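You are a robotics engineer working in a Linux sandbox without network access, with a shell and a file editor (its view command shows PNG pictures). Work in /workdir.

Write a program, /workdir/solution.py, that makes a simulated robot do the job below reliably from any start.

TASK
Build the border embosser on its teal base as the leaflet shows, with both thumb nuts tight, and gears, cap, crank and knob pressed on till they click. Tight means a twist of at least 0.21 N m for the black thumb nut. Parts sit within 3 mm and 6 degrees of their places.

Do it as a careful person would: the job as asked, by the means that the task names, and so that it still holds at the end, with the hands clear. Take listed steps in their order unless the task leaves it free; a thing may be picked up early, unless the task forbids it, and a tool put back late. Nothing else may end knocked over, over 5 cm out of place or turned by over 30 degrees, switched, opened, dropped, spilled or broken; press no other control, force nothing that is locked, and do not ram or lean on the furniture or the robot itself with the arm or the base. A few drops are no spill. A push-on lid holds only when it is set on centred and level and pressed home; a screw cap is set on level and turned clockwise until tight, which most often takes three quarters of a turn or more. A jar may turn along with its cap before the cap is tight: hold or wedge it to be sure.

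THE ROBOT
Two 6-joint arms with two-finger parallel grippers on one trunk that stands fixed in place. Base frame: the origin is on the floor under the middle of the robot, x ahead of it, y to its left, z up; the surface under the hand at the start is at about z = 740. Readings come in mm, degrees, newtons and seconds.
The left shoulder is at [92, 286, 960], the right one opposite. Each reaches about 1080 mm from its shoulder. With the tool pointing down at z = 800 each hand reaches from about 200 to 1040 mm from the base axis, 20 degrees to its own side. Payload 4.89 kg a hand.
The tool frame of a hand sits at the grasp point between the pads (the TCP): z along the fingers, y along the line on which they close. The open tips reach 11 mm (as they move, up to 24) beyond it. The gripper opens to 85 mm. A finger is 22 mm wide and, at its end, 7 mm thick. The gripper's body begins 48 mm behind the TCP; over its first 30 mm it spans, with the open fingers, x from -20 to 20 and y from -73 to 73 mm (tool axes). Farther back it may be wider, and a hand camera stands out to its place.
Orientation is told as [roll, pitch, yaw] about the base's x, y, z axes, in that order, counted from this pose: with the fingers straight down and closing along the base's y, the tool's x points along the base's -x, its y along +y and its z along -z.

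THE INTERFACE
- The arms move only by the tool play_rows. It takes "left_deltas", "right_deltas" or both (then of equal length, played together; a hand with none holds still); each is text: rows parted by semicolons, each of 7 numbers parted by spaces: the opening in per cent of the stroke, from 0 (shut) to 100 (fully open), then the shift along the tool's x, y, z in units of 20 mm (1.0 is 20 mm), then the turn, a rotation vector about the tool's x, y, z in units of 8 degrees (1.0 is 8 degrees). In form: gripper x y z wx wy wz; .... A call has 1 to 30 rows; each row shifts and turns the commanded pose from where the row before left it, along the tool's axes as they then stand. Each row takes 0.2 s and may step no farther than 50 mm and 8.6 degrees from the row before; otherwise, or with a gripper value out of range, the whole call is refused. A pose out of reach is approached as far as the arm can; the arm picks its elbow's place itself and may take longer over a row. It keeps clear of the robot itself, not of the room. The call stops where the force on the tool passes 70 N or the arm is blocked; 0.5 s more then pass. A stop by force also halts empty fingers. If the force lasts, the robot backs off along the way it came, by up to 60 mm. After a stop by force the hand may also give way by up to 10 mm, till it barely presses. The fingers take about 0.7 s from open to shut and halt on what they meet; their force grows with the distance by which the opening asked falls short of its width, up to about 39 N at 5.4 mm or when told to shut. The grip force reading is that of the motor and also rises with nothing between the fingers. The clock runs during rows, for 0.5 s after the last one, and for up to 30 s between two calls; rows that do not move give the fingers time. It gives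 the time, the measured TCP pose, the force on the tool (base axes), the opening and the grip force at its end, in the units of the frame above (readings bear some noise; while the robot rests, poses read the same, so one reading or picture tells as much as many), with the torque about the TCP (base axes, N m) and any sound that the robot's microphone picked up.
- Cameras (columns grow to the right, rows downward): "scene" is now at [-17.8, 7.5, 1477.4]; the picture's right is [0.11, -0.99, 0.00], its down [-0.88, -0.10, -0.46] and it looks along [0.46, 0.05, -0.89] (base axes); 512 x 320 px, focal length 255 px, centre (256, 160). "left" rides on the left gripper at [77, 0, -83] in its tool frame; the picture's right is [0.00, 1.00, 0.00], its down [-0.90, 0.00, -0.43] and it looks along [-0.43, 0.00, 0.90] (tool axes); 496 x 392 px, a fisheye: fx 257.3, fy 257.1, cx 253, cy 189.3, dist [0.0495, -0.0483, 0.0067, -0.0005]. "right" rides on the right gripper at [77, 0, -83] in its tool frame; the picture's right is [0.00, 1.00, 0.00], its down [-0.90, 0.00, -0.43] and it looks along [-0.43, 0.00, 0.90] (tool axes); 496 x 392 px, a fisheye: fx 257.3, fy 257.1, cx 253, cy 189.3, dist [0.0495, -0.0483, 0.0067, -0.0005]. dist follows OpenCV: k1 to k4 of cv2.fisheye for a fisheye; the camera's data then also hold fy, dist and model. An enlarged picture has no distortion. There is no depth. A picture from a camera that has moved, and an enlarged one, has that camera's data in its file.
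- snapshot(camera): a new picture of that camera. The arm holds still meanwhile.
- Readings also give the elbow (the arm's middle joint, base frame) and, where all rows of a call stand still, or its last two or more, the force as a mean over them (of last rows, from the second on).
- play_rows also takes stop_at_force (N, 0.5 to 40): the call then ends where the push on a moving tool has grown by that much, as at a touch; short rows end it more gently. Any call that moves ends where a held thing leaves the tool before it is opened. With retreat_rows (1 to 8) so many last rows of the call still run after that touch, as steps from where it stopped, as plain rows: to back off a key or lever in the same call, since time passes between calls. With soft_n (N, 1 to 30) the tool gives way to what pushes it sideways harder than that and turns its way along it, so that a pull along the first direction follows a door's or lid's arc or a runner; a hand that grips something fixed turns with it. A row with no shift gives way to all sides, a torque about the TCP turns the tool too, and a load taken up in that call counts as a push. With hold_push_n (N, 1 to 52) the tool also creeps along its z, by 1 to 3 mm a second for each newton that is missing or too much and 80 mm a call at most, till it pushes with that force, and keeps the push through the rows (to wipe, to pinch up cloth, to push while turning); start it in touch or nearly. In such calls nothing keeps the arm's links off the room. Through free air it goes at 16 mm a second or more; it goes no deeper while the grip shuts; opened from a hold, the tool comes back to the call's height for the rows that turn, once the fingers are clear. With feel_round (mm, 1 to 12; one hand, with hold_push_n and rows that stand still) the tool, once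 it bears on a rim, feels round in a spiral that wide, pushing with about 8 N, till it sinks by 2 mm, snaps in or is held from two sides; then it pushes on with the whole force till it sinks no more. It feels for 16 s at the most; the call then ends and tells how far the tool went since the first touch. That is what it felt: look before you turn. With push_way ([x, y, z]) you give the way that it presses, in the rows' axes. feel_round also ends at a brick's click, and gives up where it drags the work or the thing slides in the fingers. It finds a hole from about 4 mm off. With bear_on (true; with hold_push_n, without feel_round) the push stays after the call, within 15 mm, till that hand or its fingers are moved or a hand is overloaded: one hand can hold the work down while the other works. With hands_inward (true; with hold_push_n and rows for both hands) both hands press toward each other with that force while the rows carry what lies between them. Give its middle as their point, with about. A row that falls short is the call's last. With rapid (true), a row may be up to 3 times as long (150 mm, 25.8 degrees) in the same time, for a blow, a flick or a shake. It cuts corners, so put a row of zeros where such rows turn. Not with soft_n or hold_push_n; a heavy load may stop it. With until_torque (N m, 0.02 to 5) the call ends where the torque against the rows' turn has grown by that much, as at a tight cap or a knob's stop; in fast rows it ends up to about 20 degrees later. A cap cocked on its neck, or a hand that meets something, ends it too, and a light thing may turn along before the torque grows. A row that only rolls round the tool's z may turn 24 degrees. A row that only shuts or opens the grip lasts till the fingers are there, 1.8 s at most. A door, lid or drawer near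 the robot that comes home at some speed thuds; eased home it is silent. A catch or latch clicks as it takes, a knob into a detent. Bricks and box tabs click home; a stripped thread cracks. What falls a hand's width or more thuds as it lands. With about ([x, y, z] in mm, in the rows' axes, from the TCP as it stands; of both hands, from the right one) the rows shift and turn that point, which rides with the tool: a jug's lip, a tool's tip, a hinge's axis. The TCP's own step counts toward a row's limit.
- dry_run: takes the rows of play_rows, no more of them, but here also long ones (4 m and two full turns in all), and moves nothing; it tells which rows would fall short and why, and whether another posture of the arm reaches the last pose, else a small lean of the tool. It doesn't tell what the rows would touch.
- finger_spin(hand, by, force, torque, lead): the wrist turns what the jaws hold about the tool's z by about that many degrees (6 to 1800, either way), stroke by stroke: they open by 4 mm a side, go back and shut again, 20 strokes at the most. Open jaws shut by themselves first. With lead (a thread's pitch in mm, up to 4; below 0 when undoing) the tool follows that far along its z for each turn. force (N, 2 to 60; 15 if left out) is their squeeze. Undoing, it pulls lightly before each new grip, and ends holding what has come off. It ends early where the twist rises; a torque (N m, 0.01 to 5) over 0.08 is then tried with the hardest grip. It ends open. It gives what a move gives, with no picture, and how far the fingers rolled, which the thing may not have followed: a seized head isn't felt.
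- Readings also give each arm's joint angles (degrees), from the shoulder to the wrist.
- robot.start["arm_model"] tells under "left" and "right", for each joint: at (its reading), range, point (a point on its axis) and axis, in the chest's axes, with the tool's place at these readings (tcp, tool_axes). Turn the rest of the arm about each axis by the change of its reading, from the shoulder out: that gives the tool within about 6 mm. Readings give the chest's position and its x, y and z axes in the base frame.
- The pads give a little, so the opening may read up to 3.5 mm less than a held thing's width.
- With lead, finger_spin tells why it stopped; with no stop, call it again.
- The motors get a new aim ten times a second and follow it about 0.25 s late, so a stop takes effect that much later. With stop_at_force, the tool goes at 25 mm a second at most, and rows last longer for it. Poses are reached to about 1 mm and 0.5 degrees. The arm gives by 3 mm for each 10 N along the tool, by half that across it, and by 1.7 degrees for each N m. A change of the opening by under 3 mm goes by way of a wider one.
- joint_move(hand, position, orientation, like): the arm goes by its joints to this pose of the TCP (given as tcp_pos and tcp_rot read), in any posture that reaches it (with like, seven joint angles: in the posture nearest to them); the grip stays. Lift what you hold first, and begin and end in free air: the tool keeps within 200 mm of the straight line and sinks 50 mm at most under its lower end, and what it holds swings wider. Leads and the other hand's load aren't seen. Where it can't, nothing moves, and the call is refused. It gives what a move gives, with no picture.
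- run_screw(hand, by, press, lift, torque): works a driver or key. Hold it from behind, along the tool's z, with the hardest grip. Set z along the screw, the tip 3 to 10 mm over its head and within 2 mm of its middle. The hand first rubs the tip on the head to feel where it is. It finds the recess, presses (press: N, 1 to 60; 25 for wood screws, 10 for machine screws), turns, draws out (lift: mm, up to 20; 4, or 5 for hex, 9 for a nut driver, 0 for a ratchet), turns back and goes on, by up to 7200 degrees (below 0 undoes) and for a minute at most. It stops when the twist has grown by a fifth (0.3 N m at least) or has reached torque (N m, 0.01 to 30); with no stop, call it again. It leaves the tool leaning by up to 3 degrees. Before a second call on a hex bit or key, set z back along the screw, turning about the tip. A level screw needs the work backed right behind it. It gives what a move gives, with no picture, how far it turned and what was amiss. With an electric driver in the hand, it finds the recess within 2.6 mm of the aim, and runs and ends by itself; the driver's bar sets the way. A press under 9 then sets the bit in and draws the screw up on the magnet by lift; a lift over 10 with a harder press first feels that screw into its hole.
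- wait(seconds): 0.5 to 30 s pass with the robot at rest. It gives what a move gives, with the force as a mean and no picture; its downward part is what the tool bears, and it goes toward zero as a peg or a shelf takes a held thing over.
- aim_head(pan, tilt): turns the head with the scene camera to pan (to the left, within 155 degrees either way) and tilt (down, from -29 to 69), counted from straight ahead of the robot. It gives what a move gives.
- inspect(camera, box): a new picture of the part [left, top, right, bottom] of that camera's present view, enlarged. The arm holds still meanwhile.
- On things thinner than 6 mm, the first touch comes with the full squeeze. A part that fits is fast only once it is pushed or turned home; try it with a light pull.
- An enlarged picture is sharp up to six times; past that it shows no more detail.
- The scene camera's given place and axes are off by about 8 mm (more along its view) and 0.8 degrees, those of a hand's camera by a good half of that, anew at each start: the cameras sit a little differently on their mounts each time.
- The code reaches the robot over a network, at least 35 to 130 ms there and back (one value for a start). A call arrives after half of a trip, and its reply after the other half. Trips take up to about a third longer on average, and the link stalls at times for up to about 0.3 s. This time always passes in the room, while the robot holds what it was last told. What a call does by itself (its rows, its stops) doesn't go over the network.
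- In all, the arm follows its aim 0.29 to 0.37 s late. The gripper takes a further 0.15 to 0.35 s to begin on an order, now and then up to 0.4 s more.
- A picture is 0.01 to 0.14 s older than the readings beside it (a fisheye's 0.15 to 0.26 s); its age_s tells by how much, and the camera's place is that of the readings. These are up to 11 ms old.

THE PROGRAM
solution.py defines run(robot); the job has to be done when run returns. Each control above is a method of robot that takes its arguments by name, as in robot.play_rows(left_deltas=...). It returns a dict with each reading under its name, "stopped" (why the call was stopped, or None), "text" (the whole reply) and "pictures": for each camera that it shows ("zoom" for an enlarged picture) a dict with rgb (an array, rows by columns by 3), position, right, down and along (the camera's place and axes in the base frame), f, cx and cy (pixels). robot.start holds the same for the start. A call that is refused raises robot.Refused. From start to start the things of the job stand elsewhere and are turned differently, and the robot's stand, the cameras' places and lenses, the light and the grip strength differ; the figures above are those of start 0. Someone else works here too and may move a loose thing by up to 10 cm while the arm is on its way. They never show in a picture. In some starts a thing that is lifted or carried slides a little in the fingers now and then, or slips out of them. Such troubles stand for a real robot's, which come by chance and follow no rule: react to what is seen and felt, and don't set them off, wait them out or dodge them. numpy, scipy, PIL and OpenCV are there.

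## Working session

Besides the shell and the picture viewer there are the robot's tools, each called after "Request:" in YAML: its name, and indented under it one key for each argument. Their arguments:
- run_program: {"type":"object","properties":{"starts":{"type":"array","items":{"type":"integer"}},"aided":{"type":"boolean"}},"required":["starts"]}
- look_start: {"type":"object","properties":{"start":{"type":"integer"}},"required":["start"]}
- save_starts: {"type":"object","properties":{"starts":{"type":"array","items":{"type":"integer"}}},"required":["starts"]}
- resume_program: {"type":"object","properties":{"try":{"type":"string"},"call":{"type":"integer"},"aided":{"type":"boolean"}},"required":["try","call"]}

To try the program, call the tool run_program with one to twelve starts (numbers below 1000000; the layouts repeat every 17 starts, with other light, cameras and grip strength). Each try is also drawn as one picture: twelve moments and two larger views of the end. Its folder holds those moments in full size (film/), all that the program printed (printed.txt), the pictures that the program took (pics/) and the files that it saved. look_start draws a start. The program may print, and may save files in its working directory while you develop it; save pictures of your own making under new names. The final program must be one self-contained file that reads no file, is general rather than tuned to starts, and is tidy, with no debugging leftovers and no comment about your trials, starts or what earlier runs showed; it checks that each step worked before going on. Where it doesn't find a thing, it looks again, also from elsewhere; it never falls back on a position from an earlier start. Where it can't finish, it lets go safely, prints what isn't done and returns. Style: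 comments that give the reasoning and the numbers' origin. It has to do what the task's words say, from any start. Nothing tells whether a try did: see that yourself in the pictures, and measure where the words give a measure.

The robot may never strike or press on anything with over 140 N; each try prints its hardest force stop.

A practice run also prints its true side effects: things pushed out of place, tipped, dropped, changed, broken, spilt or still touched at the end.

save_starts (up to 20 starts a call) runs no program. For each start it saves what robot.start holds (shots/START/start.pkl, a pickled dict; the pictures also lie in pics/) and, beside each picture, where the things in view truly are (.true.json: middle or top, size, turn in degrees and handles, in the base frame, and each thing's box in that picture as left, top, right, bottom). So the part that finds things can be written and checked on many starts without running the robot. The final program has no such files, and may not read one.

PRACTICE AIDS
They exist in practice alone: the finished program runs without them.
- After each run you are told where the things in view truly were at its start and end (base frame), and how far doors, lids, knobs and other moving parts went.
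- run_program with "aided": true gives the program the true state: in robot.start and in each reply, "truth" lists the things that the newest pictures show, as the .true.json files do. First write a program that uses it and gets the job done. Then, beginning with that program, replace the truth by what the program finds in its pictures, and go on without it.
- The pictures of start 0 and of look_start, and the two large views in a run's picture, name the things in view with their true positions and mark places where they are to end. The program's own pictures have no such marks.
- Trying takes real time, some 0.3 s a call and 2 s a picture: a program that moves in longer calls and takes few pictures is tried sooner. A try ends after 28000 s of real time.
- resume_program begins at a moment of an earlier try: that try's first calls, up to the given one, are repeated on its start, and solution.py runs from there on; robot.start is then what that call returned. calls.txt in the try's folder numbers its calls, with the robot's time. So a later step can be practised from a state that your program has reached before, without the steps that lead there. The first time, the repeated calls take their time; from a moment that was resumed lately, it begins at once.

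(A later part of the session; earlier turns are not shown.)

View /workdir/tmp/ends2.png

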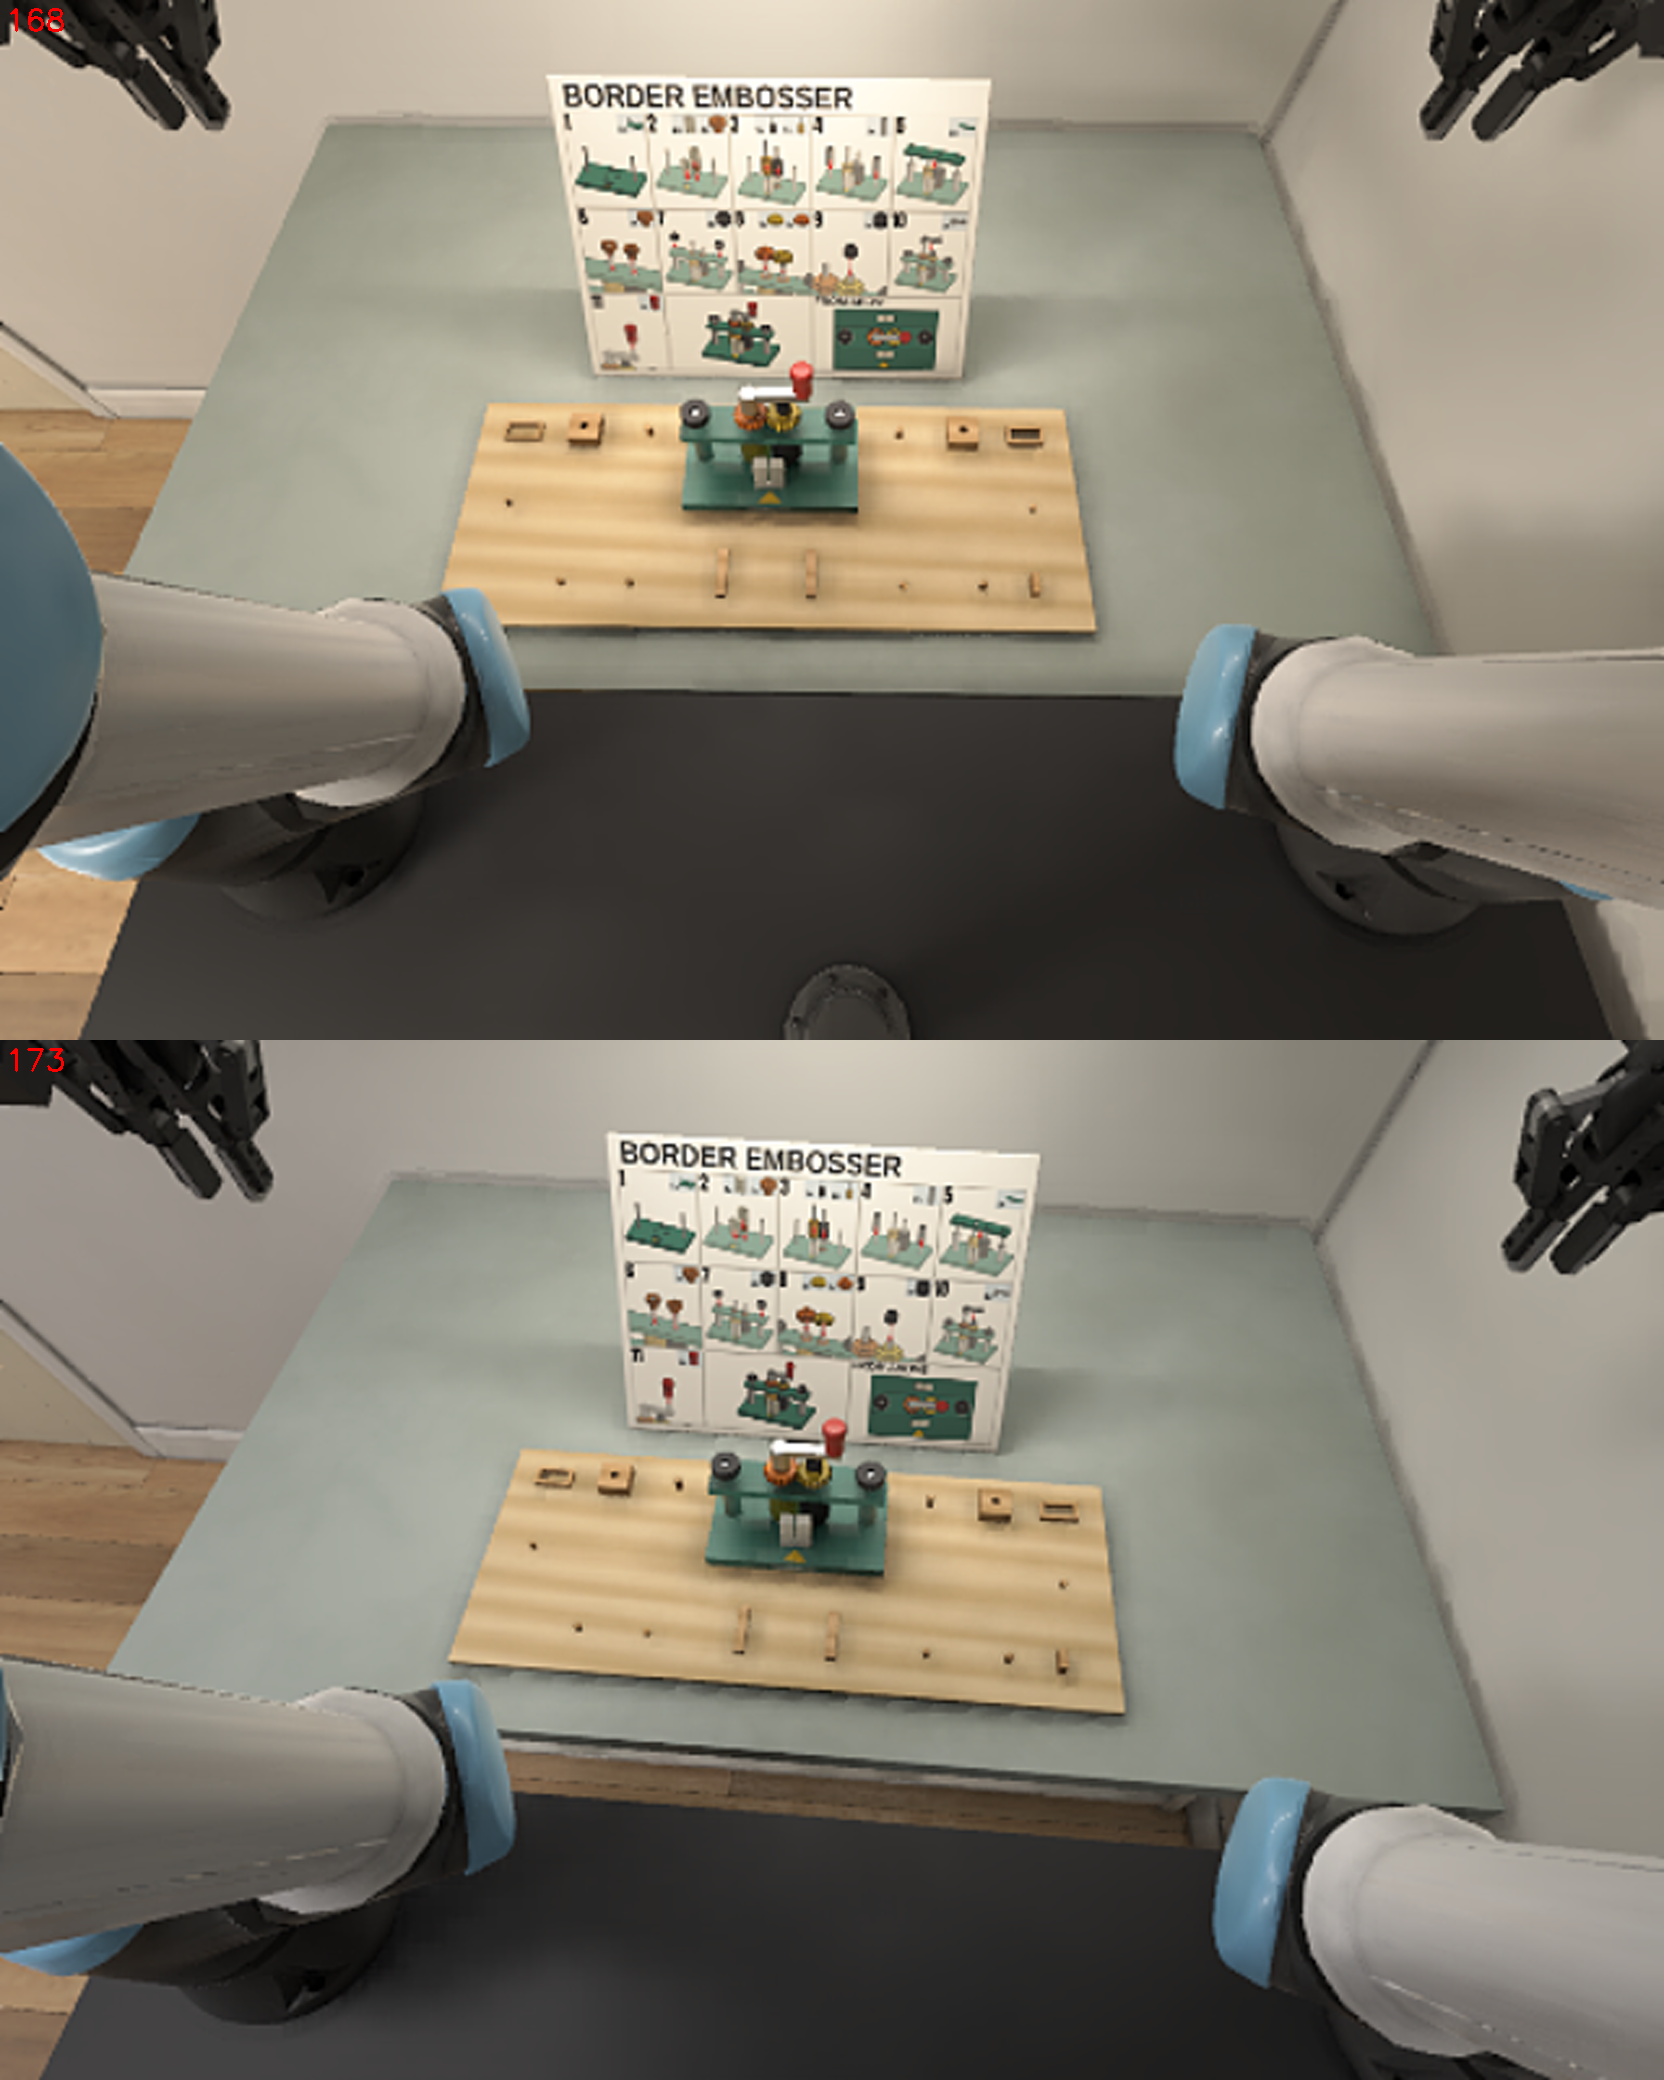

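Request:
run_program:
  starts: [145,1020,175,176,177,178,179,180,181,182,183,184]

```text
start 145: the program ran to its end; ended at 1681 s after 820 calls; force stops 0; side effects: none; picture: runs/038_start145/film.png
truly, at the start (base frame, mm): bronze bush middle [297.0, -167.0, 747.0], turned 30.0 degrees; bronze bush middle [590.0, -290.0, 758.0], turned 176.0 degrees; bronze bush middle [350.0, -6.0, 758.0], turned 6.0 degrees; bronze bush middle [467.0, -221.0, 758.0], turned 146.0 degrees; brass pattern roller middle [328.0, 258.0, 795.0], turned 66.0 degrees; black pressure roller middle [614.0, 59.0, 791.0], turned 80.0 degrees; white strip guide middle [430.0, 188.0, 775.0], turned 94.0 degrees; spacer tube middle [627.0, 151.0, 758.0], turned -141.0 degrees; white strip guide middle [435.0, -301.0, 775.0], turned -42.0 degrees; spacer tube middle [631.0, -260.0, 749.0], turned 88.0 degrees; teal bridge plate middle [397.0, -20.0, 764.0], turned -90.0 degrees; black thumb nut middle [321.0, 182.0, 749.0], turned 12.0 degrees; black thumb nut middle [511.0, 133.0, 760.0], turned -121.0 degrees; orange gear middle [317.0, 48.0, 748.0], turned -125.0 degrees; yellow gear middle [538.0, 351.0, 748.0], turned -106.0 degrees; black spindle cap middle [444.0, 276.0, 757.0], turned 100.0 degrees
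truly, at the end (base frame, mm): bronze bush middle [527.0, -4.0, 765.0], turned 46.0 degrees; bronze bush middle [527.0, -36.0, 827.0], turned -125.0 degrees; bronze bush middle [527.0, -4.0, 827.0], turned -8.0 degrees; bronze bush middle [527.0, -36.0, 765.0], turned -126.0 degrees; brass pattern roller middle [527.0, -4.0, 814.0], turned 37.0 degrees; black pressure roller middle [527.0, -36.0, 810.0], turned 21.0 degrees; white strip guide middle [494.0, -19.0, 782.0], turned 90.0 degrees; spacer tube middle [527.0, 50.0, 793.0], turned -81.0 degrees; white strip guide middle [560.0, -20.0, 782.0], turned -91.0 degrees; spacer tube middle [527.0, -90.0, 793.0], turned 114.0 degrees; teal bridge plate middle [526.0, -20.0, 824.0], turned -90.0 degrees; black thumb nut middle [526.0, -90.0, 838.0], turned -67.0 degrees; black thumb nut middle [527.0, 50.0, 838.0], turned -165.0 degrees; orange gear middle [527.0, -4.0, 844.0], turned -152.0 degrees; yellow gear middle [527.0, -36.0, 844.0], turned 163.0 degrees; black spindle cap middle [527.0, -36.0, 858.0], turned 71.0 degrees
The embosser is built.

start 1020: the program did not end by itself; ended at 687 s after 455 calls; force stops 0; side effects: none; picture: runs/038_start1020/film.png
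truly, at the start (base frame, mm): bronze bush middle [507.0, 404.0, 748.0], turned 169.0 degrees; bronze bush middle [251.0, -59.0, 758.0], turned -64.0 degrees; bronze bush middle [211.0, 59.0, 747.0], turned -14.0 degrees; bronze bush middle [197.0, -159.0, 747.0], turned -167.0 degrees; brass pattern roller middle [366.0, 415.0, 795.0], turned -118.0 degrees; black pressure roller middle [531.0, 166.0, 755.0], turned 4.0 degrees; white strip guide middle [436.0, 450.0, 764.0], turned -95.0 degrees; spacer tube middle [516.0, 295.0, 766.0], turned -156.0 degrees; white strip guide middle [397.0, -75.0, 775.0], turned 91.0 degrees; spacer tube middle [251.0, 47.0, 777.0], turned -71.0 degrees; teal bridge plate middle [297.0, 80.0, 764.0], turned -90.0 degrees; black thumb nut middle [206.0, 345.0, 749.0], turned -80.0 degrees; black thumb nut middle [514.0, -99.0, 754.0], turned 76.0 degrees; orange gear middle [428.0, -225.0, 759.0], turned -94.0 degrees; yellow gear middle [258.0, 232.0, 759.0], turned 15.0 degrees; black spindle cap middle [208.0, 182.0, 746.0], turned 63.0 degrees
truly, at the end (base frame, mm): bronze bush middle [427.0, 96.0, 765.0], turned 100.0 degrees; bronze bush middle [211.0, 59.0, 747.0], turned -14.0 degrees; bronze bush middle [197.0, -159.0, 747.0], turned -167.0 degrees; brass pattern roller middle [428.0, 96.0, 814.0], turned -176.0 degrees; black pressure roller middle [426.0, 64.0, 810.0], turned 176.0 degrees; white strip guide middle [460.0, 80.0, 782.0], turned -89.0 degrees; spacer tube middle [426.0, 150.0, 793.0], turned 160.0 degrees; white strip guide middle [394.0, 80.0, 782.0], turned 90.0 degrees; spacer tube middle [426.0, 10.0, 793.0], turned -100.0 degrees; teal bridge plate middle [326.0, 105.0, 763.0], turned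 -90.0 degrees; black thumb nut middle [206.0, 345.0, 749.0], turned -80.0 degrees; black thumb nut middle [514.0, -99.0, 754.0], turned 76.0 degrees; orange gear middle [428.0, -225.0, 759.0], turned -94.0 degrees; yellow gear middle [258.0, 232.0, 759.0], turned 15.0 degrees; black spindle cap middle [208.0, 182.0, 746.0], turned 63.0 degrees; silver crank middle [369.0, -259.0, 759.0], turned 125.0 degrees
bridge: the right hand did not get there: stopped in row 7 (right hand): the held thing left the tool; the commanded pose is now the measured one

start 175: the program ran to its end; ended at 1811 s after 894 calls; force stops 0; side effects: none; picture: runs/038_start175/film.png
truly, at the start (base frame, mm): bronze bush middle [193.0, -52.0, 747.0], turned 119.0 degrees; bronze bush middle [513.0, -62.0, 747.0], turned 131.0 degrees; bronze bush middle [193.0, 141.0, 747.0], turned -175.0 degrees; bronze bush middle [440.0, -181.0, 758.0], turned 12.0 degrees; brass pattern roller middle [379.0, 326.0, 795.0], turned -84.0 degrees; black pressure roller middle [407.0, -299.0, 766.0], turned -22.0 degrees; white strip guide middle [430.0, 237.0, 775.0], turned -112.0 degrees; spacer tube middle [474.0, 335.0, 749.0], turned 7.0 degrees; white strip guide middle [513.0, -182.0, 764.0], turned 85.0 degrees; spacer tube middle [248.0, 53.0, 777.0], turned 12.0 degrees; teal bridge plate middle [297.0, -20.0, 764.0], turned -90.0 degrees; black thumb nut middle [482.0, 153.0, 760.0], turned 169.0 degrees; black thumb nut middle [210.0, -282.0, 749.0], turned -127.0 degrees; orange gear middle [388.0, -194.0, 759.0], turned -151.0 degrees; yellow gear middle [396.0, 119.0, 759.0], turned -159.0 degrees; black spindle cap middle [483.0, 220.0, 757.0], turned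 -105.0 degrees
truly, at the end (base frame, mm): bronze bush middle [427.0, -36.0, 827.0], turned -168.0 degrees; bronze bush middle [427.0, -4.0, 765.0], turned -29.0 degrees; brass pattern roller middle [427.0, -4.0, 814.0], turned -116.0 degrees; black pressure roller middle [428.0, -36.0, 810.0], turned 172.0 degrees; white strip guide middle [394.0, -20.0, 782.0], turned -90.0 degrees; spacer tube middle [427.0, -90.0, 793.0], turned 17.0 degrees; white strip guide middle [460.0, -20.0, 782.0], turned 90.0 degrees; spacer tube middle [426.0, 50.0, 793.0], turned -17.0 degrees; teal bridge plate middle [427.0, -20.0, 824.0], turned -90.0 degrees; black thumb nut middle [427.0, 50.0, 838.0], turned 139.0 degrees; black thumb nut middle [427.0, -90.0, 838.0], turned -154.0 degrees; orange gear middle [427.0, -4.0, 844.0], turned -138.0 degrees; yellow gear middle [428.0, -36.0, 844.0], turned 153.0 degrees; black spindle cap middle [428.0, -36.0, 858.0], turned -78.0 degrees; silver crank middle [426.0, -28.0, 872.0], turned -90.0 degrees; red crank knob middle [426.0, -55.0, 894.0], turned 113.0 degrees
right spacer: the fingers missed the spacer
The embosser is built.

start 176: the program ran to its end; ended at 1771 s after 824 calls; force stops 0; side effects: none; picture: runs/038_start176/film.png
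truly, at the start (base frame, mm): bronze bush middle [285.0, 23.0, 748.0], turned -162.0 degrees; bronze bush middle [305.0, -255.0, 758.0], turned 57.0 degrees; bronze bush middle [367.0, 131.0, 758.0], turned 46.0 degrees; bronze bush middle [470.0, -187.0, 758.0], turned 18.0 degrees; brass pattern roller middle [558.0, -61.0, 795.0], turned 82.0 degrees; black pressure roller middle [523.0, -453.0, 755.0], turned -178.0 degrees; white strip guide middle [404.0, 217.0, 775.0], turned 6.0 degrees; spacer tube middle [562.0, 42.0, 766.0], turned -12.0 degrees; white strip guide middle [530.0, -194.0, 775.0], turned 39.0 degrees; spacer tube middle [247.0, -343.0, 766.0], turned -86.0 degrees; teal bridge plate middle [347.0, -70.0, 764.0], turned -90.0 degrees; black thumb nut middle [464.0, -262.0, 760.0], turned 103.0 degrees; black thumb nut middle [577.0, -316.0, 749.0], turned -143.0 degrees; orange gear middle [380.0, -396.0, 756.0], turned 20.0 degrees; yellow gear middle [479.0, 116.0, 759.0], turned 131.0 degrees; black spindle cap middle [293.0, 183.0, 757.0], turned 178.0 degrees
truly, at the end (base frame, mm): bronze bush middle [477.0, -86.0, 827.0], turned 170.0 degrees; bronze bush middle [477.0, -86.0, 765.0], turned 151.0 degrees; bronze bush middle [477.0, -53.0, 765.0], turned 25.0 degrees; bronze bush middle [476.0, -53.0, 827.0], turned -31.0 degrees; brass pattern roller middle [476.0, -53.0, 814.0], turned 83.0 degrees; black pressure roller middle [477.0, -86.0, 810.0], turned -26.0 degrees; white strip guide middle [444.0, -69.0, 782.0], turned -90.0 degrees; spacer tube middle [477.0, 1.0, 793.0], turned -11.0 degrees; white strip guide middle [510.0, -69.0, 782.0], turned 90.0 degrees; spacer tube middle [477.0, -140.0, 793.0], turned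 -9.0 degrees; teal bridge plate middle [477.0, -70.0, 824.0], turned -90.0 degrees; black thumb nut middle [477.0, 0.0, 838.0], turned 76.0 degrees; black thumb nut middle [477.0, -140.0, 838.0], turned 180.0 degrees; orange gear middle [476.0, -53.0, 844.0], turned 159.0 degrees; yellow gear middle [477.0, -86.0, 844.0], turned 33.0 degrees; black spindle cap middle [477.0, -86.0, 858.0], turned 156.0 degrees
black roller: the black roller is no longer where it was
The embosser is built.

start 177: the program ran to its end; ended at 1901 s after 968 calls; force stops 1, the hardest at 70 N; side effects: none; picture: runs/038_start177/film.png
truly, at the start (base frame, mm): bronze bush middle [251.0, 36.0, 747.0], turned 105.0 degrees; bronze bush middle [273.0, 118.0, 747.0], turned -24.0 degrees; bronze bush middle [561.0, 296.0, 748.0], turned -26.0 degrees; bronze bush middle [406.0, -324.0, 747.0], turned -175.0 degrees; brass pattern roller middle [496.0, 154.0, 806.0], turned 143.0 degrees; black pressure roller middle [251.0, -193.0, 791.0], turned 113.0 degrees; white strip guide middle [413.0, 380.0, 764.0], turned 123.0 degrees; spacer tube middle [379.0, 324.0, 777.0], turned 76.0 degrees; white strip guide middle [253.0, 2.0, 746.0], turned -102.0 degrees; spacer tube middle [550.0, -134.0, 777.0], turned -36.0 degrees; teal bridge plate middle [347.0, 30.0, 764.0], turned -90.0 degrees; black thumb nut middle [274.0, 219.0, 754.0], turned 88.0 degrees; black thumb nut middle [562.0, 79.0, 751.0], turned -56.0 degrees; orange gear middle [253.0, -99.0, 748.0], turned -145.0 degrees; yellow gear middle [335.0, 387.0, 748.0], turned -85.0 degrees; black spindle cap middle [455.0, 265.0, 757.0], turned 172.0 degrees
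truly, at the end (base frame, mm): bronze bush middle [476.0, 46.0, 765.0], turned -62.0 degrees; bronze bush middle [477.0, 14.0, 827.0], turned -62.0 degrees; bronze bush middle [476.0, 14.0, 765.0], turned -89.0 degrees; brass pattern roller middle [477.0, 45.0, 814.0], turned 140.0 degrees; black pressure roller middle [477.0, 14.0, 810.0], turned 174.0 degrees; white strip guide middle [509.0, 30.0, 782.0], turned 90.0 degrees; spacer tube middle [477.0, 100.0, 793.0], turned 27.0 degrees; white strip guide middle [443.0, 30.0, 782.0], turned 89.0 degrees; spacer tube middle [476.0, -40.0, 793.0], turned -6.0 degrees; teal bridge plate middle [476.0, 30.0, 824.0], turned -90.0 degrees; black thumb nut middle [476.0, -40.0, 838.0], turned -6.0 degrees; black thumb nut middle [476.0, 100.0, 838.0], turned -81.0 degrees; orange gear middle [477.0, 45.0, 844.0], turned -138.0 degrees; yellow gear middle [477.0, 14.0, 844.0], turned -54.0 degrees; black spindle cap middle [477.0, 14.0, 858.0], turned 153.0 degrees; silver crank middle [477.0, 21.0, 872.0], turned -90.0 degrees
right bush in the bridge: the fingers missed the bush
right bush in the bridge: the fingers missed the bush
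The embosser is built.

start 178: the program ran to its end; ended at 1670 s after 813 calls; force stops 0; side effects: none; picture: runs/038_start178/film.png
truly, at the start (base frame, mm): bronze bush middle [616.0, 174.0, 747.0], turned 34.0 degrees; bronze bush middle [551.0, -256.0, 747.0], turned 4.0 degrees; bronze bush middle [568.0, 430.0, 747.0], turned -111.0 degrees; bronze bush middle [446.0, -167.0, 758.0], turned 89.0 degrees; brass pattern roller middle [427.0, 250.0, 806.0], turned -7.0 degrees; black pressure roller middle [612.0, -34.0, 791.0], turned -154.0 degrees; white strip guide middle [353.0, 195.0, 775.0], turned -100.0 degrees; spacer tube middle [483.0, 258.0, 777.0], turned -100.0 degrees; white strip guide middle [509.0, -312.0, 746.0], turned -157.0 degrees; spacer tube middle [474.0, -273.0, 749.0], turned 166.0 degrees; teal bridge plate middle [397.0, 80.0, 764.0], turned -90.0 degrees; black thumb nut middle [318.0, 376.0, 749.0], turned -70.0 degrees; black thumb nut middle [323.0, -200.0, 749.0], turned -47.0 degrees; orange gear middle [332.0, 132.0, 755.0], turned -14.0 degrees; yellow gear middle [508.0, 207.0, 759.0], turned -96.0 degrees; black spindle cap middle [516.0, 397.0, 757.0], turned 162.0 degrees
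truly, at the end (base frame, mm): bronze bush middle [528.0, 64.0, 827.0], turned -12.0 degrees; bronze bush middle [527.0, 96.0, 827.0], turned -53.0 degrees; bronze bush middle [527.0, 96.0, 765.0], turned -155.0 degrees; bronze bush middle [527.0, 64.0, 765.0], turned 174.0 degrees; brass pattern roller middle [527.0, 97.0, 814.0], turned -22.0 degrees; black pressure roller middle [527.0, 64.0, 810.0], turned -94.0 degrees; white strip guide middle [560.0, 80.0, 782.0], turned -90.0 degrees; spacer tube middle [527.0, 150.0, 793.0], turned -148.0 degrees; white strip guide middle [494.0, 80.0, 782.0], turned -90.0 degrees; spacer tube middle [527.0, 10.0, 793.0], turned -174.0 degrees; teal bridge plate middle [527.0, 80.0, 824.0], turned -90.0 degrees; black thumb nut middle [527.0, 10.0, 838.0], turned -107.0 degrees; black thumb nut middle [527.0, 150.0, 838.0], turned -55.0 degrees; orange gear middle [527.0, 97.0, 844.0], turned -58.0 degrees; yellow gear middle [527.0, 64.0, 844.0], turned -131.0 degrees; black spindle cap middle [527.0, 64.0, 858.0], turned 151.0 degrees
The embosser is built.

start 179: the program ran to its end; ended at 1594 s after 810 calls; force stops 0; side effects: none; picture: runs/038_start179/film.png
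truly, at the start (base frame, mm): bronze bush middle [297.0, -167.0, 747.0], turned 30.0 degrees; bronze bush middle [590.0, -290.0, 758.0], turned 176.0 degrees; bronze bush middle [350.0, -6.0, 758.0], turned 6.0 degrees; bronze bush middle [467.0, -221.0, 758.0], turned 146.0 degrees; brass pattern roller middle [328.0, 258.0, 795.0], turned 66.0 degrees; black pressure roller middle [614.0, 59.0, 791.0], turned 80.0 degrees; white strip guide middle [430.0, 188.0, 775.0], turned 94.0 degrees; spacer tube middle [627.0, 151.0, 758.0], turned -141.0 degrees; white strip guide middle [435.0, -301.0, 775.0], turned -42.0 degrees; spacer tube middle [631.0, -260.0, 749.0], turned 88.0 degrees; teal bridge plate middle [397.0, -20.0, 764.0], turned -90.0 degrees; black thumb nut middle [321.0, 182.0, 749.0], turned 12.0 degrees; black thumb nut middle [511.0, 133.0, 760.0], turned -121.0 degrees; orange gear middle [317.0, 48.0, 748.0], turned -125.0 degrees; yellow gear middle [538.0, 351.0, 748.0], turned -106.0 degrees; black spindle cap middle [444.0, 276.0, 757.0], turned 100.0 degrees
truly, at the end (base frame, mm): bronze bush middle [527.0, -4.0, 765.0], turned 44.0 degrees; bronze bush middle [527.0, -4.0, 827.0], turned -149.0 degrees; bronze bush middle [527.0, -36.0, 827.0], turned 3.0 degrees; bronze bush middle [527.0, -36.0, 765.0], turned -141.0 degrees; brass pattern roller middle [527.0, -4.0, 814.0], turned 38.0 degrees; black pressure roller middle [527.0, -36.0, 810.0], turned 19.0 degrees; white strip guide middle [493.0, -20.0, 782.0], turned 90.0 degrees; spacer tube middle [527.0, 49.0, 793.0], turned -48.0 degrees; white strip guide middle [560.0, -21.0, 782.0], turned -90.0 degrees; spacer tube middle [527.0, -91.0, 793.0], turned 116.0 degrees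; teal bridge plate middle [527.0, -21.0, 824.0], turned -90.0 degrees; black thumb nut middle [527.0, -90.0, 838.0], turned -86.0 degrees; black thumb nut middle [527.0, 50.0, 838.0], turned -165.0 degrees; orange gear middle [527.0, -4.0, 844.0], turned -153.0 degrees; yellow gear middle [527.0, -36.0, 844.0], turned 167.0 degrees; black spindle cap middle [527.0, -36.0, 858.0], turned 67.0 degrees
The embosser is built.

start 180: the program did not end by itself; ended at 961 s after 593 calls; force stops 0; side effects: none; picture: runs/038_start180/film.png
truly, at the start (base frame, mm): bronze bush middle [578.0, 353.0, 747.0], turned -115.0 degrees; bronze bush middle [546.0, 50.0, 747.0], turned -2.0 degrees; bronze bush middle [545.0, 277.0, 747.0], turned -106.0 degrees; bronze bush middle [583.0, -242.0, 748.0], turned -144.0 degrees; brass pattern roller middle [673.0, 210.0, 806.0], turned -141.0 degrees; black pressure roller middle [667.0, -161.0, 802.0], turned -60.0 degrees; white strip guide middle [809.0, 197.0, 775.0], turned 179.0 degrees; spacer tube middle [565.0, 321.0, 749.0], turned 80.0 degrees; white strip guide middle [808.0, -310.0, 764.0], turned -127.0 degrees; spacer tube middle [565.0, -93.0, 749.0], turned 85.0 degrees; teal bridge plate middle [647.0, 30.0, 764.0], turned -90.0 degrees; black thumb nut middle [573.0, -4.0, 749.0], turned -48.0 degrees; black thumb nut middle [869.0, -112.0, 754.0], turned -90.0 degrees; orange gear middle [703.0, -268.0, 759.0], turned -6.0 degrees; yellow gear middle [747.0, 337.0, 759.0], turned 72.0 degrees; black spindle cap middle [679.0, 424.0, 746.0], turned 54.0 degrees
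truly, at the end (base frame, mm): bronze bush middle [578.0, 353.0, 747.0], turned -115.0 degrees; bronze bush middle [777.0, 14.0, 765.0], turned 54.0 degrees; bronze bush middle [777.0, 46.0, 765.0], turned 173.0 degrees; bronze bush middle [583.0, -242.0, 748.0], turned -144.0 degrees; brass pattern roller middle [777.0, 47.0, 814.0], turned -140.0 degrees; black pressure roller middle [778.0, 14.0, 810.0], turned -2.0 degrees; white strip guide middle [744.0, 30.0, 782.0], turned -90.0 degrees; spacer tube middle [777.0, -41.0, 793.0], turned -171.0 degrees; white strip guide middle [810.0, 30.0, 782.0], turned -90.0 degrees; spacer tube middle [776.0, 100.0, 793.0], turned -179.0 degrees; teal bridge plate middle [689.0, 54.0, 760.0], turned -90.0 degrees; black thumb nut middle [573.0, -4.0, 749.0], turned -48.0 degrees; black thumb nut middle [869.0, -112.0, 754.0], turned -90.0 degrees; orange gear middle [703.0, -268.0, 759.0], turned -6.0 degrees; yellow gear middle [747.0, 337.0, 759.0], turned 72.0 degrees; black spindle cap middle [679.0, 424.0, 746.0], turned 54.0 degrees
near guide: the guide has left the grip
right spacer: the spacer has left the grip
bridge: the right hand did not get there: stopped in row 7 (right hand): the held thing left the tool; the commanded pose is now the measured one

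start 181: the program ran to its end; ended at 2111 s after 1065 calls; force stops 0; side effects: none; picture: runs/038_start181/film.png
truly, at the start (base frame, mm): bronze bush middle [426.0, 48.0, 758.0], turned -59.0 degrees; bronze bush middle [511.0, -201.0, 749.0], turned -78.0 degrees; bronze bush middle [450.0, 92.0, 758.0], turned -104.0 degrees; bronze bush middle [348.0, -289.0, 758.0], turned 109.0 degrees; brass pattern roller middle [285.0, 245.0, 806.0], turned -136.0 degrees; black pressure roller middle [334.0, -401.0, 791.0], turned -132.0 degrees; white strip guide middle [316.0, 99.0, 775.0], turned 42.0 degrees; spacer tube middle [233.0, -64.0, 766.0], turned 24.0 degrees; white strip guide middle [200.0, -297.0, 764.0], turned -47.0 degrees; spacer tube middle [206.0, -146.0, 749.0], turned 95.0 degrees; teal bridge plate middle [297.0, -70.0, 764.0], turned -90.0 degrees; black thumb nut middle [360.0, 272.0, 749.0], turned -103.0 degrees; black thumb nut middle [400.0, -242.0, 760.0], turned -54.0 degrees; orange gear middle [427.0, -364.0, 759.0], turned -146.0 degrees; yellow gear middle [236.0, 101.0, 756.0], turned 178.0 degrees; black spindle cap middle [203.0, -107.0, 746.0], turned 106.0 degrees
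truly, at the end (base frame, mm): bronze bush middle [427.0, -54.0, 827.0], turned 68.0 degrees; bronze bush middle [427.0, -86.0, 827.0], turned -35.0 degrees; bronze bush middle [427.0, -54.0, 765.0], turned -59.0 degrees; bronze bush middle [427.0, -86.0, 765.0], turned -126.0 degrees; brass pattern roller middle [427.0, -54.0, 814.0], turned -167.0 degrees; black pressure roller middle [426.0, -86.0, 810.0], turned -26.0 degrees; white strip guide middle [460.0, -70.0, 782.0], turned 90.0 degrees; spacer tube middle [427.0, 0.0, 793.0], turned 24.0 degrees; white strip guide middle [394.0, -70.0, 782.0], turned 90.0 degrees; spacer tube middle [427.0, -140.0, 793.0], turned 62.0 degrees; teal bridge plate middle [427.0, -70.0, 824.0], turned -90.0 degrees; black thumb nut middle [427.0, -140.0, 838.0], turned -120.0 degrees; black thumb nut middle [427.0, 0.0, 838.0], turned -98.0 degrees; orange gear middle [427.0, -54.0, 844.0], turned -102.0 degrees; yellow gear middle [426.0, -86.0, 844.0], turned -91.0 degrees; black spindle cap middle [426.0, -86.0, 858.0], turned 73.0 degrees
left bush in the base: the fingers missed the bush
bridge: the left hand did not get there: stopped in row 7 (left hand): the held thing left the tool; the commanded pose is now the measured one
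left bush in the bridge: the bush has left the grip
The embosser is built.

start 182: the program ran to its end; ended at 1980 s after 970 calls; force stops 0; side effects: none; picture: runs/038_start182/film.png
truly, at the start (base frame, mm): bronze bush middle [425.0, 198.0, 758.0], turned -165.0 degrees; bronze bush middle [201.0, 122.0, 747.0], turned -18.0 degrees; bronze bush middle [369.0, 237.0, 758.0], turned -14.0 degrees; bronze bush middle [446.0, -271.0, 747.0], turned 155.0 degrees; brass pattern roller middle [289.0, 266.0, 806.0], turned -140.0 degrees; black pressure roller middle [341.0, -67.0, 802.0], turned -10.0 degrees; white strip guide middle [210.0, 250.0, 764.0], turned 9.0 degrees; spacer tube middle [517.0, 281.0, 766.0], turned -13.0 degrees; white strip guide middle [496.0, -29.0, 775.0], turned 4.0 degrees; spacer tube middle [409.0, -187.0, 777.0], turned -68.0 degrees; teal bridge plate middle [297.0, 80.0, 764.0], turned -90.0 degrees; black thumb nut middle [405.0, 363.0, 760.0], turned 159.0 degrees; black thumb nut middle [346.0, -256.0, 754.0], turned 5.0 degrees; orange gear middle [221.0, -62.0, 748.0], turned 137.0 degrees; yellow gear middle [553.0, 393.0, 748.0], turned 27.0 degrees; black spindle cap middle [335.0, 394.0, 757.0], turned -91.0 degrees
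truly, at the end (base frame, mm): bronze bush middle [427.0, 95.0, 827.0], turned -101.0 degrees; bronze bush middle [427.0, 64.0, 765.0], turned -106.0 degrees; brass pattern roller middle [427.0, 96.0, 814.0], turned -171.0 degrees; black pressure roller middle [428.0, 64.0, 810.0], turned 41.0 degrees; white strip guide middle [394.0, 80.0, 782.0], turned 90.0 degrees; spacer tube middle [427.0, 11.0, 793.0], turned -58.0 degrees; white strip guide middle [460.0, 80.0, 782.0], turned 90.0 degrees; spacer tube middle [427.0, 150.0, 793.0], turned -37.0 degrees; teal bridge plate middle [427.0, 80.0, 824.0], turned -90.0 degrees; black thumb nut middle [427.0, 150.0, 838.0], turned 76.0 degrees; black thumb nut middle [427.0, 10.0, 838.0], turned -126.0 degrees; orange gear middle [427.0, 96.0, 844.0], turned -175.0 degrees; yellow gear middle [428.0, 64.0, 844.0], turned -62.0 degrees; black spindle cap middle [428.0, 64.0, 858.0], turned -150.0 degrees; silver crank middle [427.0, 71.0, 872.0], turned -90.0 degrees; red crank knob middle [427.0, 45.0, 894.0], turned 152.0 degrees
black roller: the black roller has slid too far in the fingers
crank: the crank has left the grip
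The embosser is built.

start 183: the program ran to its end; ended at 1710 s after 837 calls; force stops 0; side effects: none; picture: runs/038_start183/film.png
truly, at the start (base frame, mm): bronze bush middle [258.0, -230.0, 758.0], turned -165.0 degrees; bronze bush middle [311.0, -203.0, 758.0], turned -147.0 degrees; bronze bush middle [239.0, 321.0, 747.0], turned 119.0 degrees; bronze bush middle [490.0, -220.0, 758.0], turned -142.0 degrees; brass pattern roller middle [387.0, 331.0, 795.0], turned 118.0 degrees; black pressure roller middle [401.0, -370.0, 791.0], turned 147.0 degrees; white strip guide middle [344.0, 260.0, 775.0], turned 66.0 degrees; spacer tube middle [482.0, 310.0, 766.0], turned 20.0 degrees; white strip guide middle [449.0, -180.0, 775.0], turned -165.0 degrees; spacer tube middle [500.0, 120.0, 777.0], turned 151.0 degrees; teal bridge plate middle [297.0, -20.0, 764.0], turned -90.0 degrees; black thumb nut middle [557.0, 225.0, 749.0], turned 164.0 degrees; black thumb nut middle [231.0, 118.0, 751.0], turned -4.0 degrees; orange gear middle [211.0, -112.0, 748.0], turned -37.0 degrees; yellow gear middle [212.0, 23.0, 748.0], turned -14.0 degrees; black spindle cap middle [291.0, 158.0, 757.0], turned 73.0 degrees
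truly, at the end (base frame, mm): bronze bush middle [427.0, -35.0, 765.0], turned 130.0 degrees; bronze bush middle [427.0, -3.0, 765.0], turned -119.0 degrees; bronze bush middle [427.0, -36.0, 827.0], turned 85.0 degrees; bronze bush middle [427.0, -4.0, 827.0], turned -94.0 degrees; brass pattern roller middle [427.0, -3.0, 814.0], turned 72.0 degrees; black pressure roller middle [428.0, -36.0, 810.0], turned -127.0 degrees; white strip guide middle [394.0, -20.0, 782.0], turned 90.0 degrees; spacer tube middle [427.0, -89.0, 793.0], turned -25.0 degrees; white strip guide middle [460.0, -19.0, 782.0], turned -90.0 degrees; spacer tube middle [427.0, 50.0, 793.0], turned 121.0 degrees; teal bridge plate middle [427.0, -20.0, 824.0], turned -90.0 degrees; black thumb nut middle [427.0, 50.0, 838.0], turned 131.0 degrees; black thumb nut middle [427.0, -90.0, 838.0], turned -109.0 degrees; orange gear middle [427.0, -3.0, 844.0], turned -23.0 degrees; yellow gear middle [428.0, -36.0, 844.0], turned -74.0 degrees; black spindle cap middle [428.0, -36.0, 858.0], turned 100.0 degrees
left bush in the bridge: the fingers missed the bush
The embosser is built.

start 184: the program ran to its end; ended at 1965 s after 984 calls; force stops 0; side effects: none; picture: runs/038_start184/film.png
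truly, at the start (base frame, mm): bronze bush middle [312.0, -37.0, 747.0], turned -167.0 degrees; bronze bush middle [344.0, 36.0, 758.0], turned 40.0 degrees; bronze bush middle [610.0, 324.0, 747.0], turned 56.0 degrees; bronze bush middle [312.0, -130.0, 747.0], turned 12.0 degrees; brass pattern roller middle [308.0, 137.0, 795.0], turned 169.0 degrees; black pressure roller middle [502.0, -238.0, 802.0], turned -170.0 degrees; white strip guide middle [456.0, 288.0, 775.0], turned 115.0 degrees; spacer tube middle [404.0, 287.0, 777.0], turned -64.0 degrees; white strip guide middle [621.0, -190.0, 764.0], turned -100.0 degrees; spacer tube middle [614.0, -259.0, 766.0], turned 167.0 degrees; teal bridge plate middle [397.0, -20.0, 764.0], turned -90.0 degrees; black thumb nut middle [315.0, 286.0, 749.0], turned 30.0 degrees; black thumb nut middle [530.0, -176.0, 760.0], turned 136.0 degrees; orange gear middle [613.0, -124.0, 755.0], turned -164.0 degrees; yellow gear middle [480.0, 342.0, 748.0], turned 132.0 degrees; black spindle cap middle [426.0, 173.0, 757.0], turned -116.0 degrees
truly, at the end (base frame, mm): bronze bush middle [526.0, -5.0, 827.0], turned -158.0 degrees; bronze bush middle [527.0, -36.0, 765.0], turned -19.0 degrees; bronze bush middle [526.0, -4.0, 765.0], turned -17.0 degrees; bronze bush middle [527.0, -36.0, 827.0], turned 158.0 degrees; brass pattern roller middle [527.0, -5.0, 814.0], turned 168.0 degrees; black pressure roller middle [527.0, -36.0, 810.0], turned -98.0 degrees; white strip guide middle [493.0, -20.0, 782.0], turned 90.0 degrees; spacer tube middle [527.0, 50.0, 793.0], turned -115.0 degrees; white strip guide middle [560.0, -20.0, 782.0], turned -91.0 degrees; spacer tube middle [526.0, -90.0, 793.0], turned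 -164.0 degrees; teal bridge plate middle [526.0, -20.0, 824.0], turned -90.0 degrees; black thumb nut middle [526.0, -90.0, 838.0], turned -24.0 degrees; black thumb nut middle [527.0, 50.0, 838.0], turned 130.0 degrees; orange gear middle [527.0, -5.0, 844.0], turned -126.0 degrees; yellow gear middle [527.0, -36.0, 844.0], turned 49.0 degrees; black spindle cap middle [527.0, -36.0, 858.0], turned -134.0 degrees
bridge: the left hand did not get there: stopped in row 7 (left hand): the held thing left the tool; the commanded pose is now the measured one
bridge: the bridge has left the grip
knob: the right hand did not get there: stopped in row 30 (right hand): the held thing left the tool; the commanded pose is now the measured one
The embosser is built.
```

```bash
cd /workdir; for s in 1020 180; do echo "== $s"; ls runs/038_start$s; cat runs/038_start$s/printed.txt; tail -22 runs/038_start$s/calls.txt | cut -c1-260; ls -la --time-style=full-iso runs/038_start$s/pics | tail -8; ls -la --time-style=full-iso runs/038_start$s; done; nproc; free -g; ls src; wc -l src/*
```

```text
== 1020
calls.txt
film
film.png
pics
printed.txt
solution.py
bridge: the right hand did not get there: stopped in row 7 (right hand): the held thing left the tool; the commanded pose is now the measured one
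434 664.8 s inspect
435 664.9 s dry_run
436 667.4 s play_rows
437 667.4 s inspect
438 671.2 s dry_run
439 673.5 s play_rows
440 673.5 s inspect
441 673.6 s dry_run
442 675.9 s play_rows
443 675.9 s inspect
444 676.1 s dry_run
445 678.4 s play_rows
446 678.4 s inspect
447 678.5 s dry_run
448 680.6 s play_rows
449 680.6 s inspect
450 682.8 s dry_run
451 684.9 s play_rows
452 684.9 s inspect
453 685.0 s dry_run
454 687.1 s play_rows
455 687.1 s inspect
-rw-r--r-- 1 agent agent    193 1970-01-01 00:00:00.000000000 +0000 490_zoom.json
-rw-r--r-- 1 agent agent 295327 1970-01-01 00:00:00.000000000 +0000 490_zoom.png
-rw-r--r-- 1 agent agent    191 1970-01-01 00:00:00.000000000 +0000 493_zoom.json
-rw-r--r-- 1 agent agent 308892 1970-01-01 00:00:00.000000000 +0000 493_zoom.png
-rw-r--r-- 1 agent agent    192 1970-01-01 00:00:00.000000000 +0000 497_zoom.json
-rw-r--r-- 1 agent agent 284027 1970-01-01 00:00:00.000000000 +0000 497_zoom.png
-rw-r--r-- 1 agent agent    193 1970-01-01 00:00:00.000000000 +0000 500_zoom.json
-rw-r--r-- 1 agent agent 289633 1970-01-01 00:00:00.000000000 +0000 500_zoom.png
total 1700
drwxr-xr-x   4 agent agent    4096 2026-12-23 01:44:03.112252890 +0000 .
drwxr-xr-x 159 agent agent    4096 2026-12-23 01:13:49.008334359 +0000 ..
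-rw-r--r--   1 agent agent    9414 1970-01-01 00:00:00.000000000 +0000 calls.txt
drwxr-xr-x   2 agent agent    4096 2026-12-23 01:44:03.056252892 +0000 film
-rw-r--r--   1 agent agent 1562643 1970-01-01 00:00:00.000000000 +0000 film.png
drwxr-xr-x   2 agent agent   12288 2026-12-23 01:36:31.870407061 +0000 pics
-rw-r--r--   1 agent agent     146 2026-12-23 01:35:42.660275365 +0000 printed.txt
-rw-r--r--   1 agent agent  133910 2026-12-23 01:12:40.743071662 +0000 solution.py
== 180
calls.txt
film
film.png
pics
printed.txt
solution.py
near guide: the guide has left the grip
right spacer: the spacer has left the grip
bridge: the right hand did not get there: stopped in row 7 (right hand): the held thing left the tool; the commanded pose is now the measured one
572 930.5 s inspect
573 931.0 s dry_run
574 934.1 s play_rows
575 934.5 s inspect
576 938.9 s dry_run
577 942.0 s play_rows
578 942.3 s inspect
579 942.7 s dry_run
580 945.8 s play_rows
581 946.2 s inspect
582 946.7 s dry_run
583 949.8 s play_rows
584 950.1 s inspect
585 950.5 s dry_run
586 953.6 s play_rows
587 953.9 s inspect
588 955.7 s dry_run
589 957.8 s play_rows
590 958.1 s inspect
591 958.5 s dry_run
592 961.0 s play_rows
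593 961.3 s inspect
-rw-r--r-- 1 agent agent    194 1970-01-01 00:00:00.000000000 +0000 635_zoom.json
-rw-r--r-- 1 agent agent 343613 1970-01-01 00:00:00.000000000 +0000 635_zoom.png
-rw-r--r-- 1 agent agent    195 1970-01-01 00:00:00.000000000 +0000 638_zoom.json
-rw-r--r-- 1 agent agent 314142 1970-01-01 00:00:00.000000000 +0000 638_zoom.png
-rw-r--r-- 1 agent agent    194 1970-01-01 00:00:00.000000000 +0000 641_zoom.json
-rw-r--r-- 1 agent agent 278359 1970-01-01 00:00:00.000000000 +0000 641_zoom.png
-rw-r--r-- 1 agent agent    191 1970-01-01 00:00:00.000000000 +0000 644_zoom.json
-rw-r--r-- 1 agent agent 285910 1970-01-01 00:00:00.000000000 +0000 644_zoom.png
total 1644
drwxr-xr-x   4 agent agent    4096 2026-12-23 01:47:52.720242579 +0000 .
drwxr-xr-x 159 agent agent    4096 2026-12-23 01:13:49.008334359 +0000 ..
-rw-r--r--   1 agent agent   12346 1970-01-01 00:00:00.000000000 +0000 calls.txt
drwxr-xr-x   2 agent agent    4096 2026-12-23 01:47:52.672242581 +0000 film
-rw-r--r--   1 agent agent 1499664 1970-01-01 00:00:00.000000000 +0000 film.png
drwxr-xr-x   2 agent agent   12288 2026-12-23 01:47:17.232244172 +0000 pics
-rw-r--r--   1 agent agent     229 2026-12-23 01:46:33.988246114 +0000 printed.txt
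-rw-r--r--   1 agent agent  133910 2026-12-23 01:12:39.450164860 +0000 solution.py
2
               total        used        free      shared  buff/cache   available
Mem:               3           0           3           0           0           3
Swap:              0           0           0
00_head.py
10_shapes.py
15_kinds.py
20_view.py
30_fit.py
40_arm.py
50_moves.py
60_grasps.py
65_seats.py
70_bench.py
80_job.py
    97 src/00_head.py
   202 src/10_shapes.py
   102 src/15_kinds.py
   206 src/20_view.py
   449 src/30_fit.py
   332 src/40_arm.py
   286 src/50_moves.py
   305 src/60_grasps.py
    64 src/65_seats.py
   365 src/70_bench.py
   381 src/80_job.py
  2789 total
```

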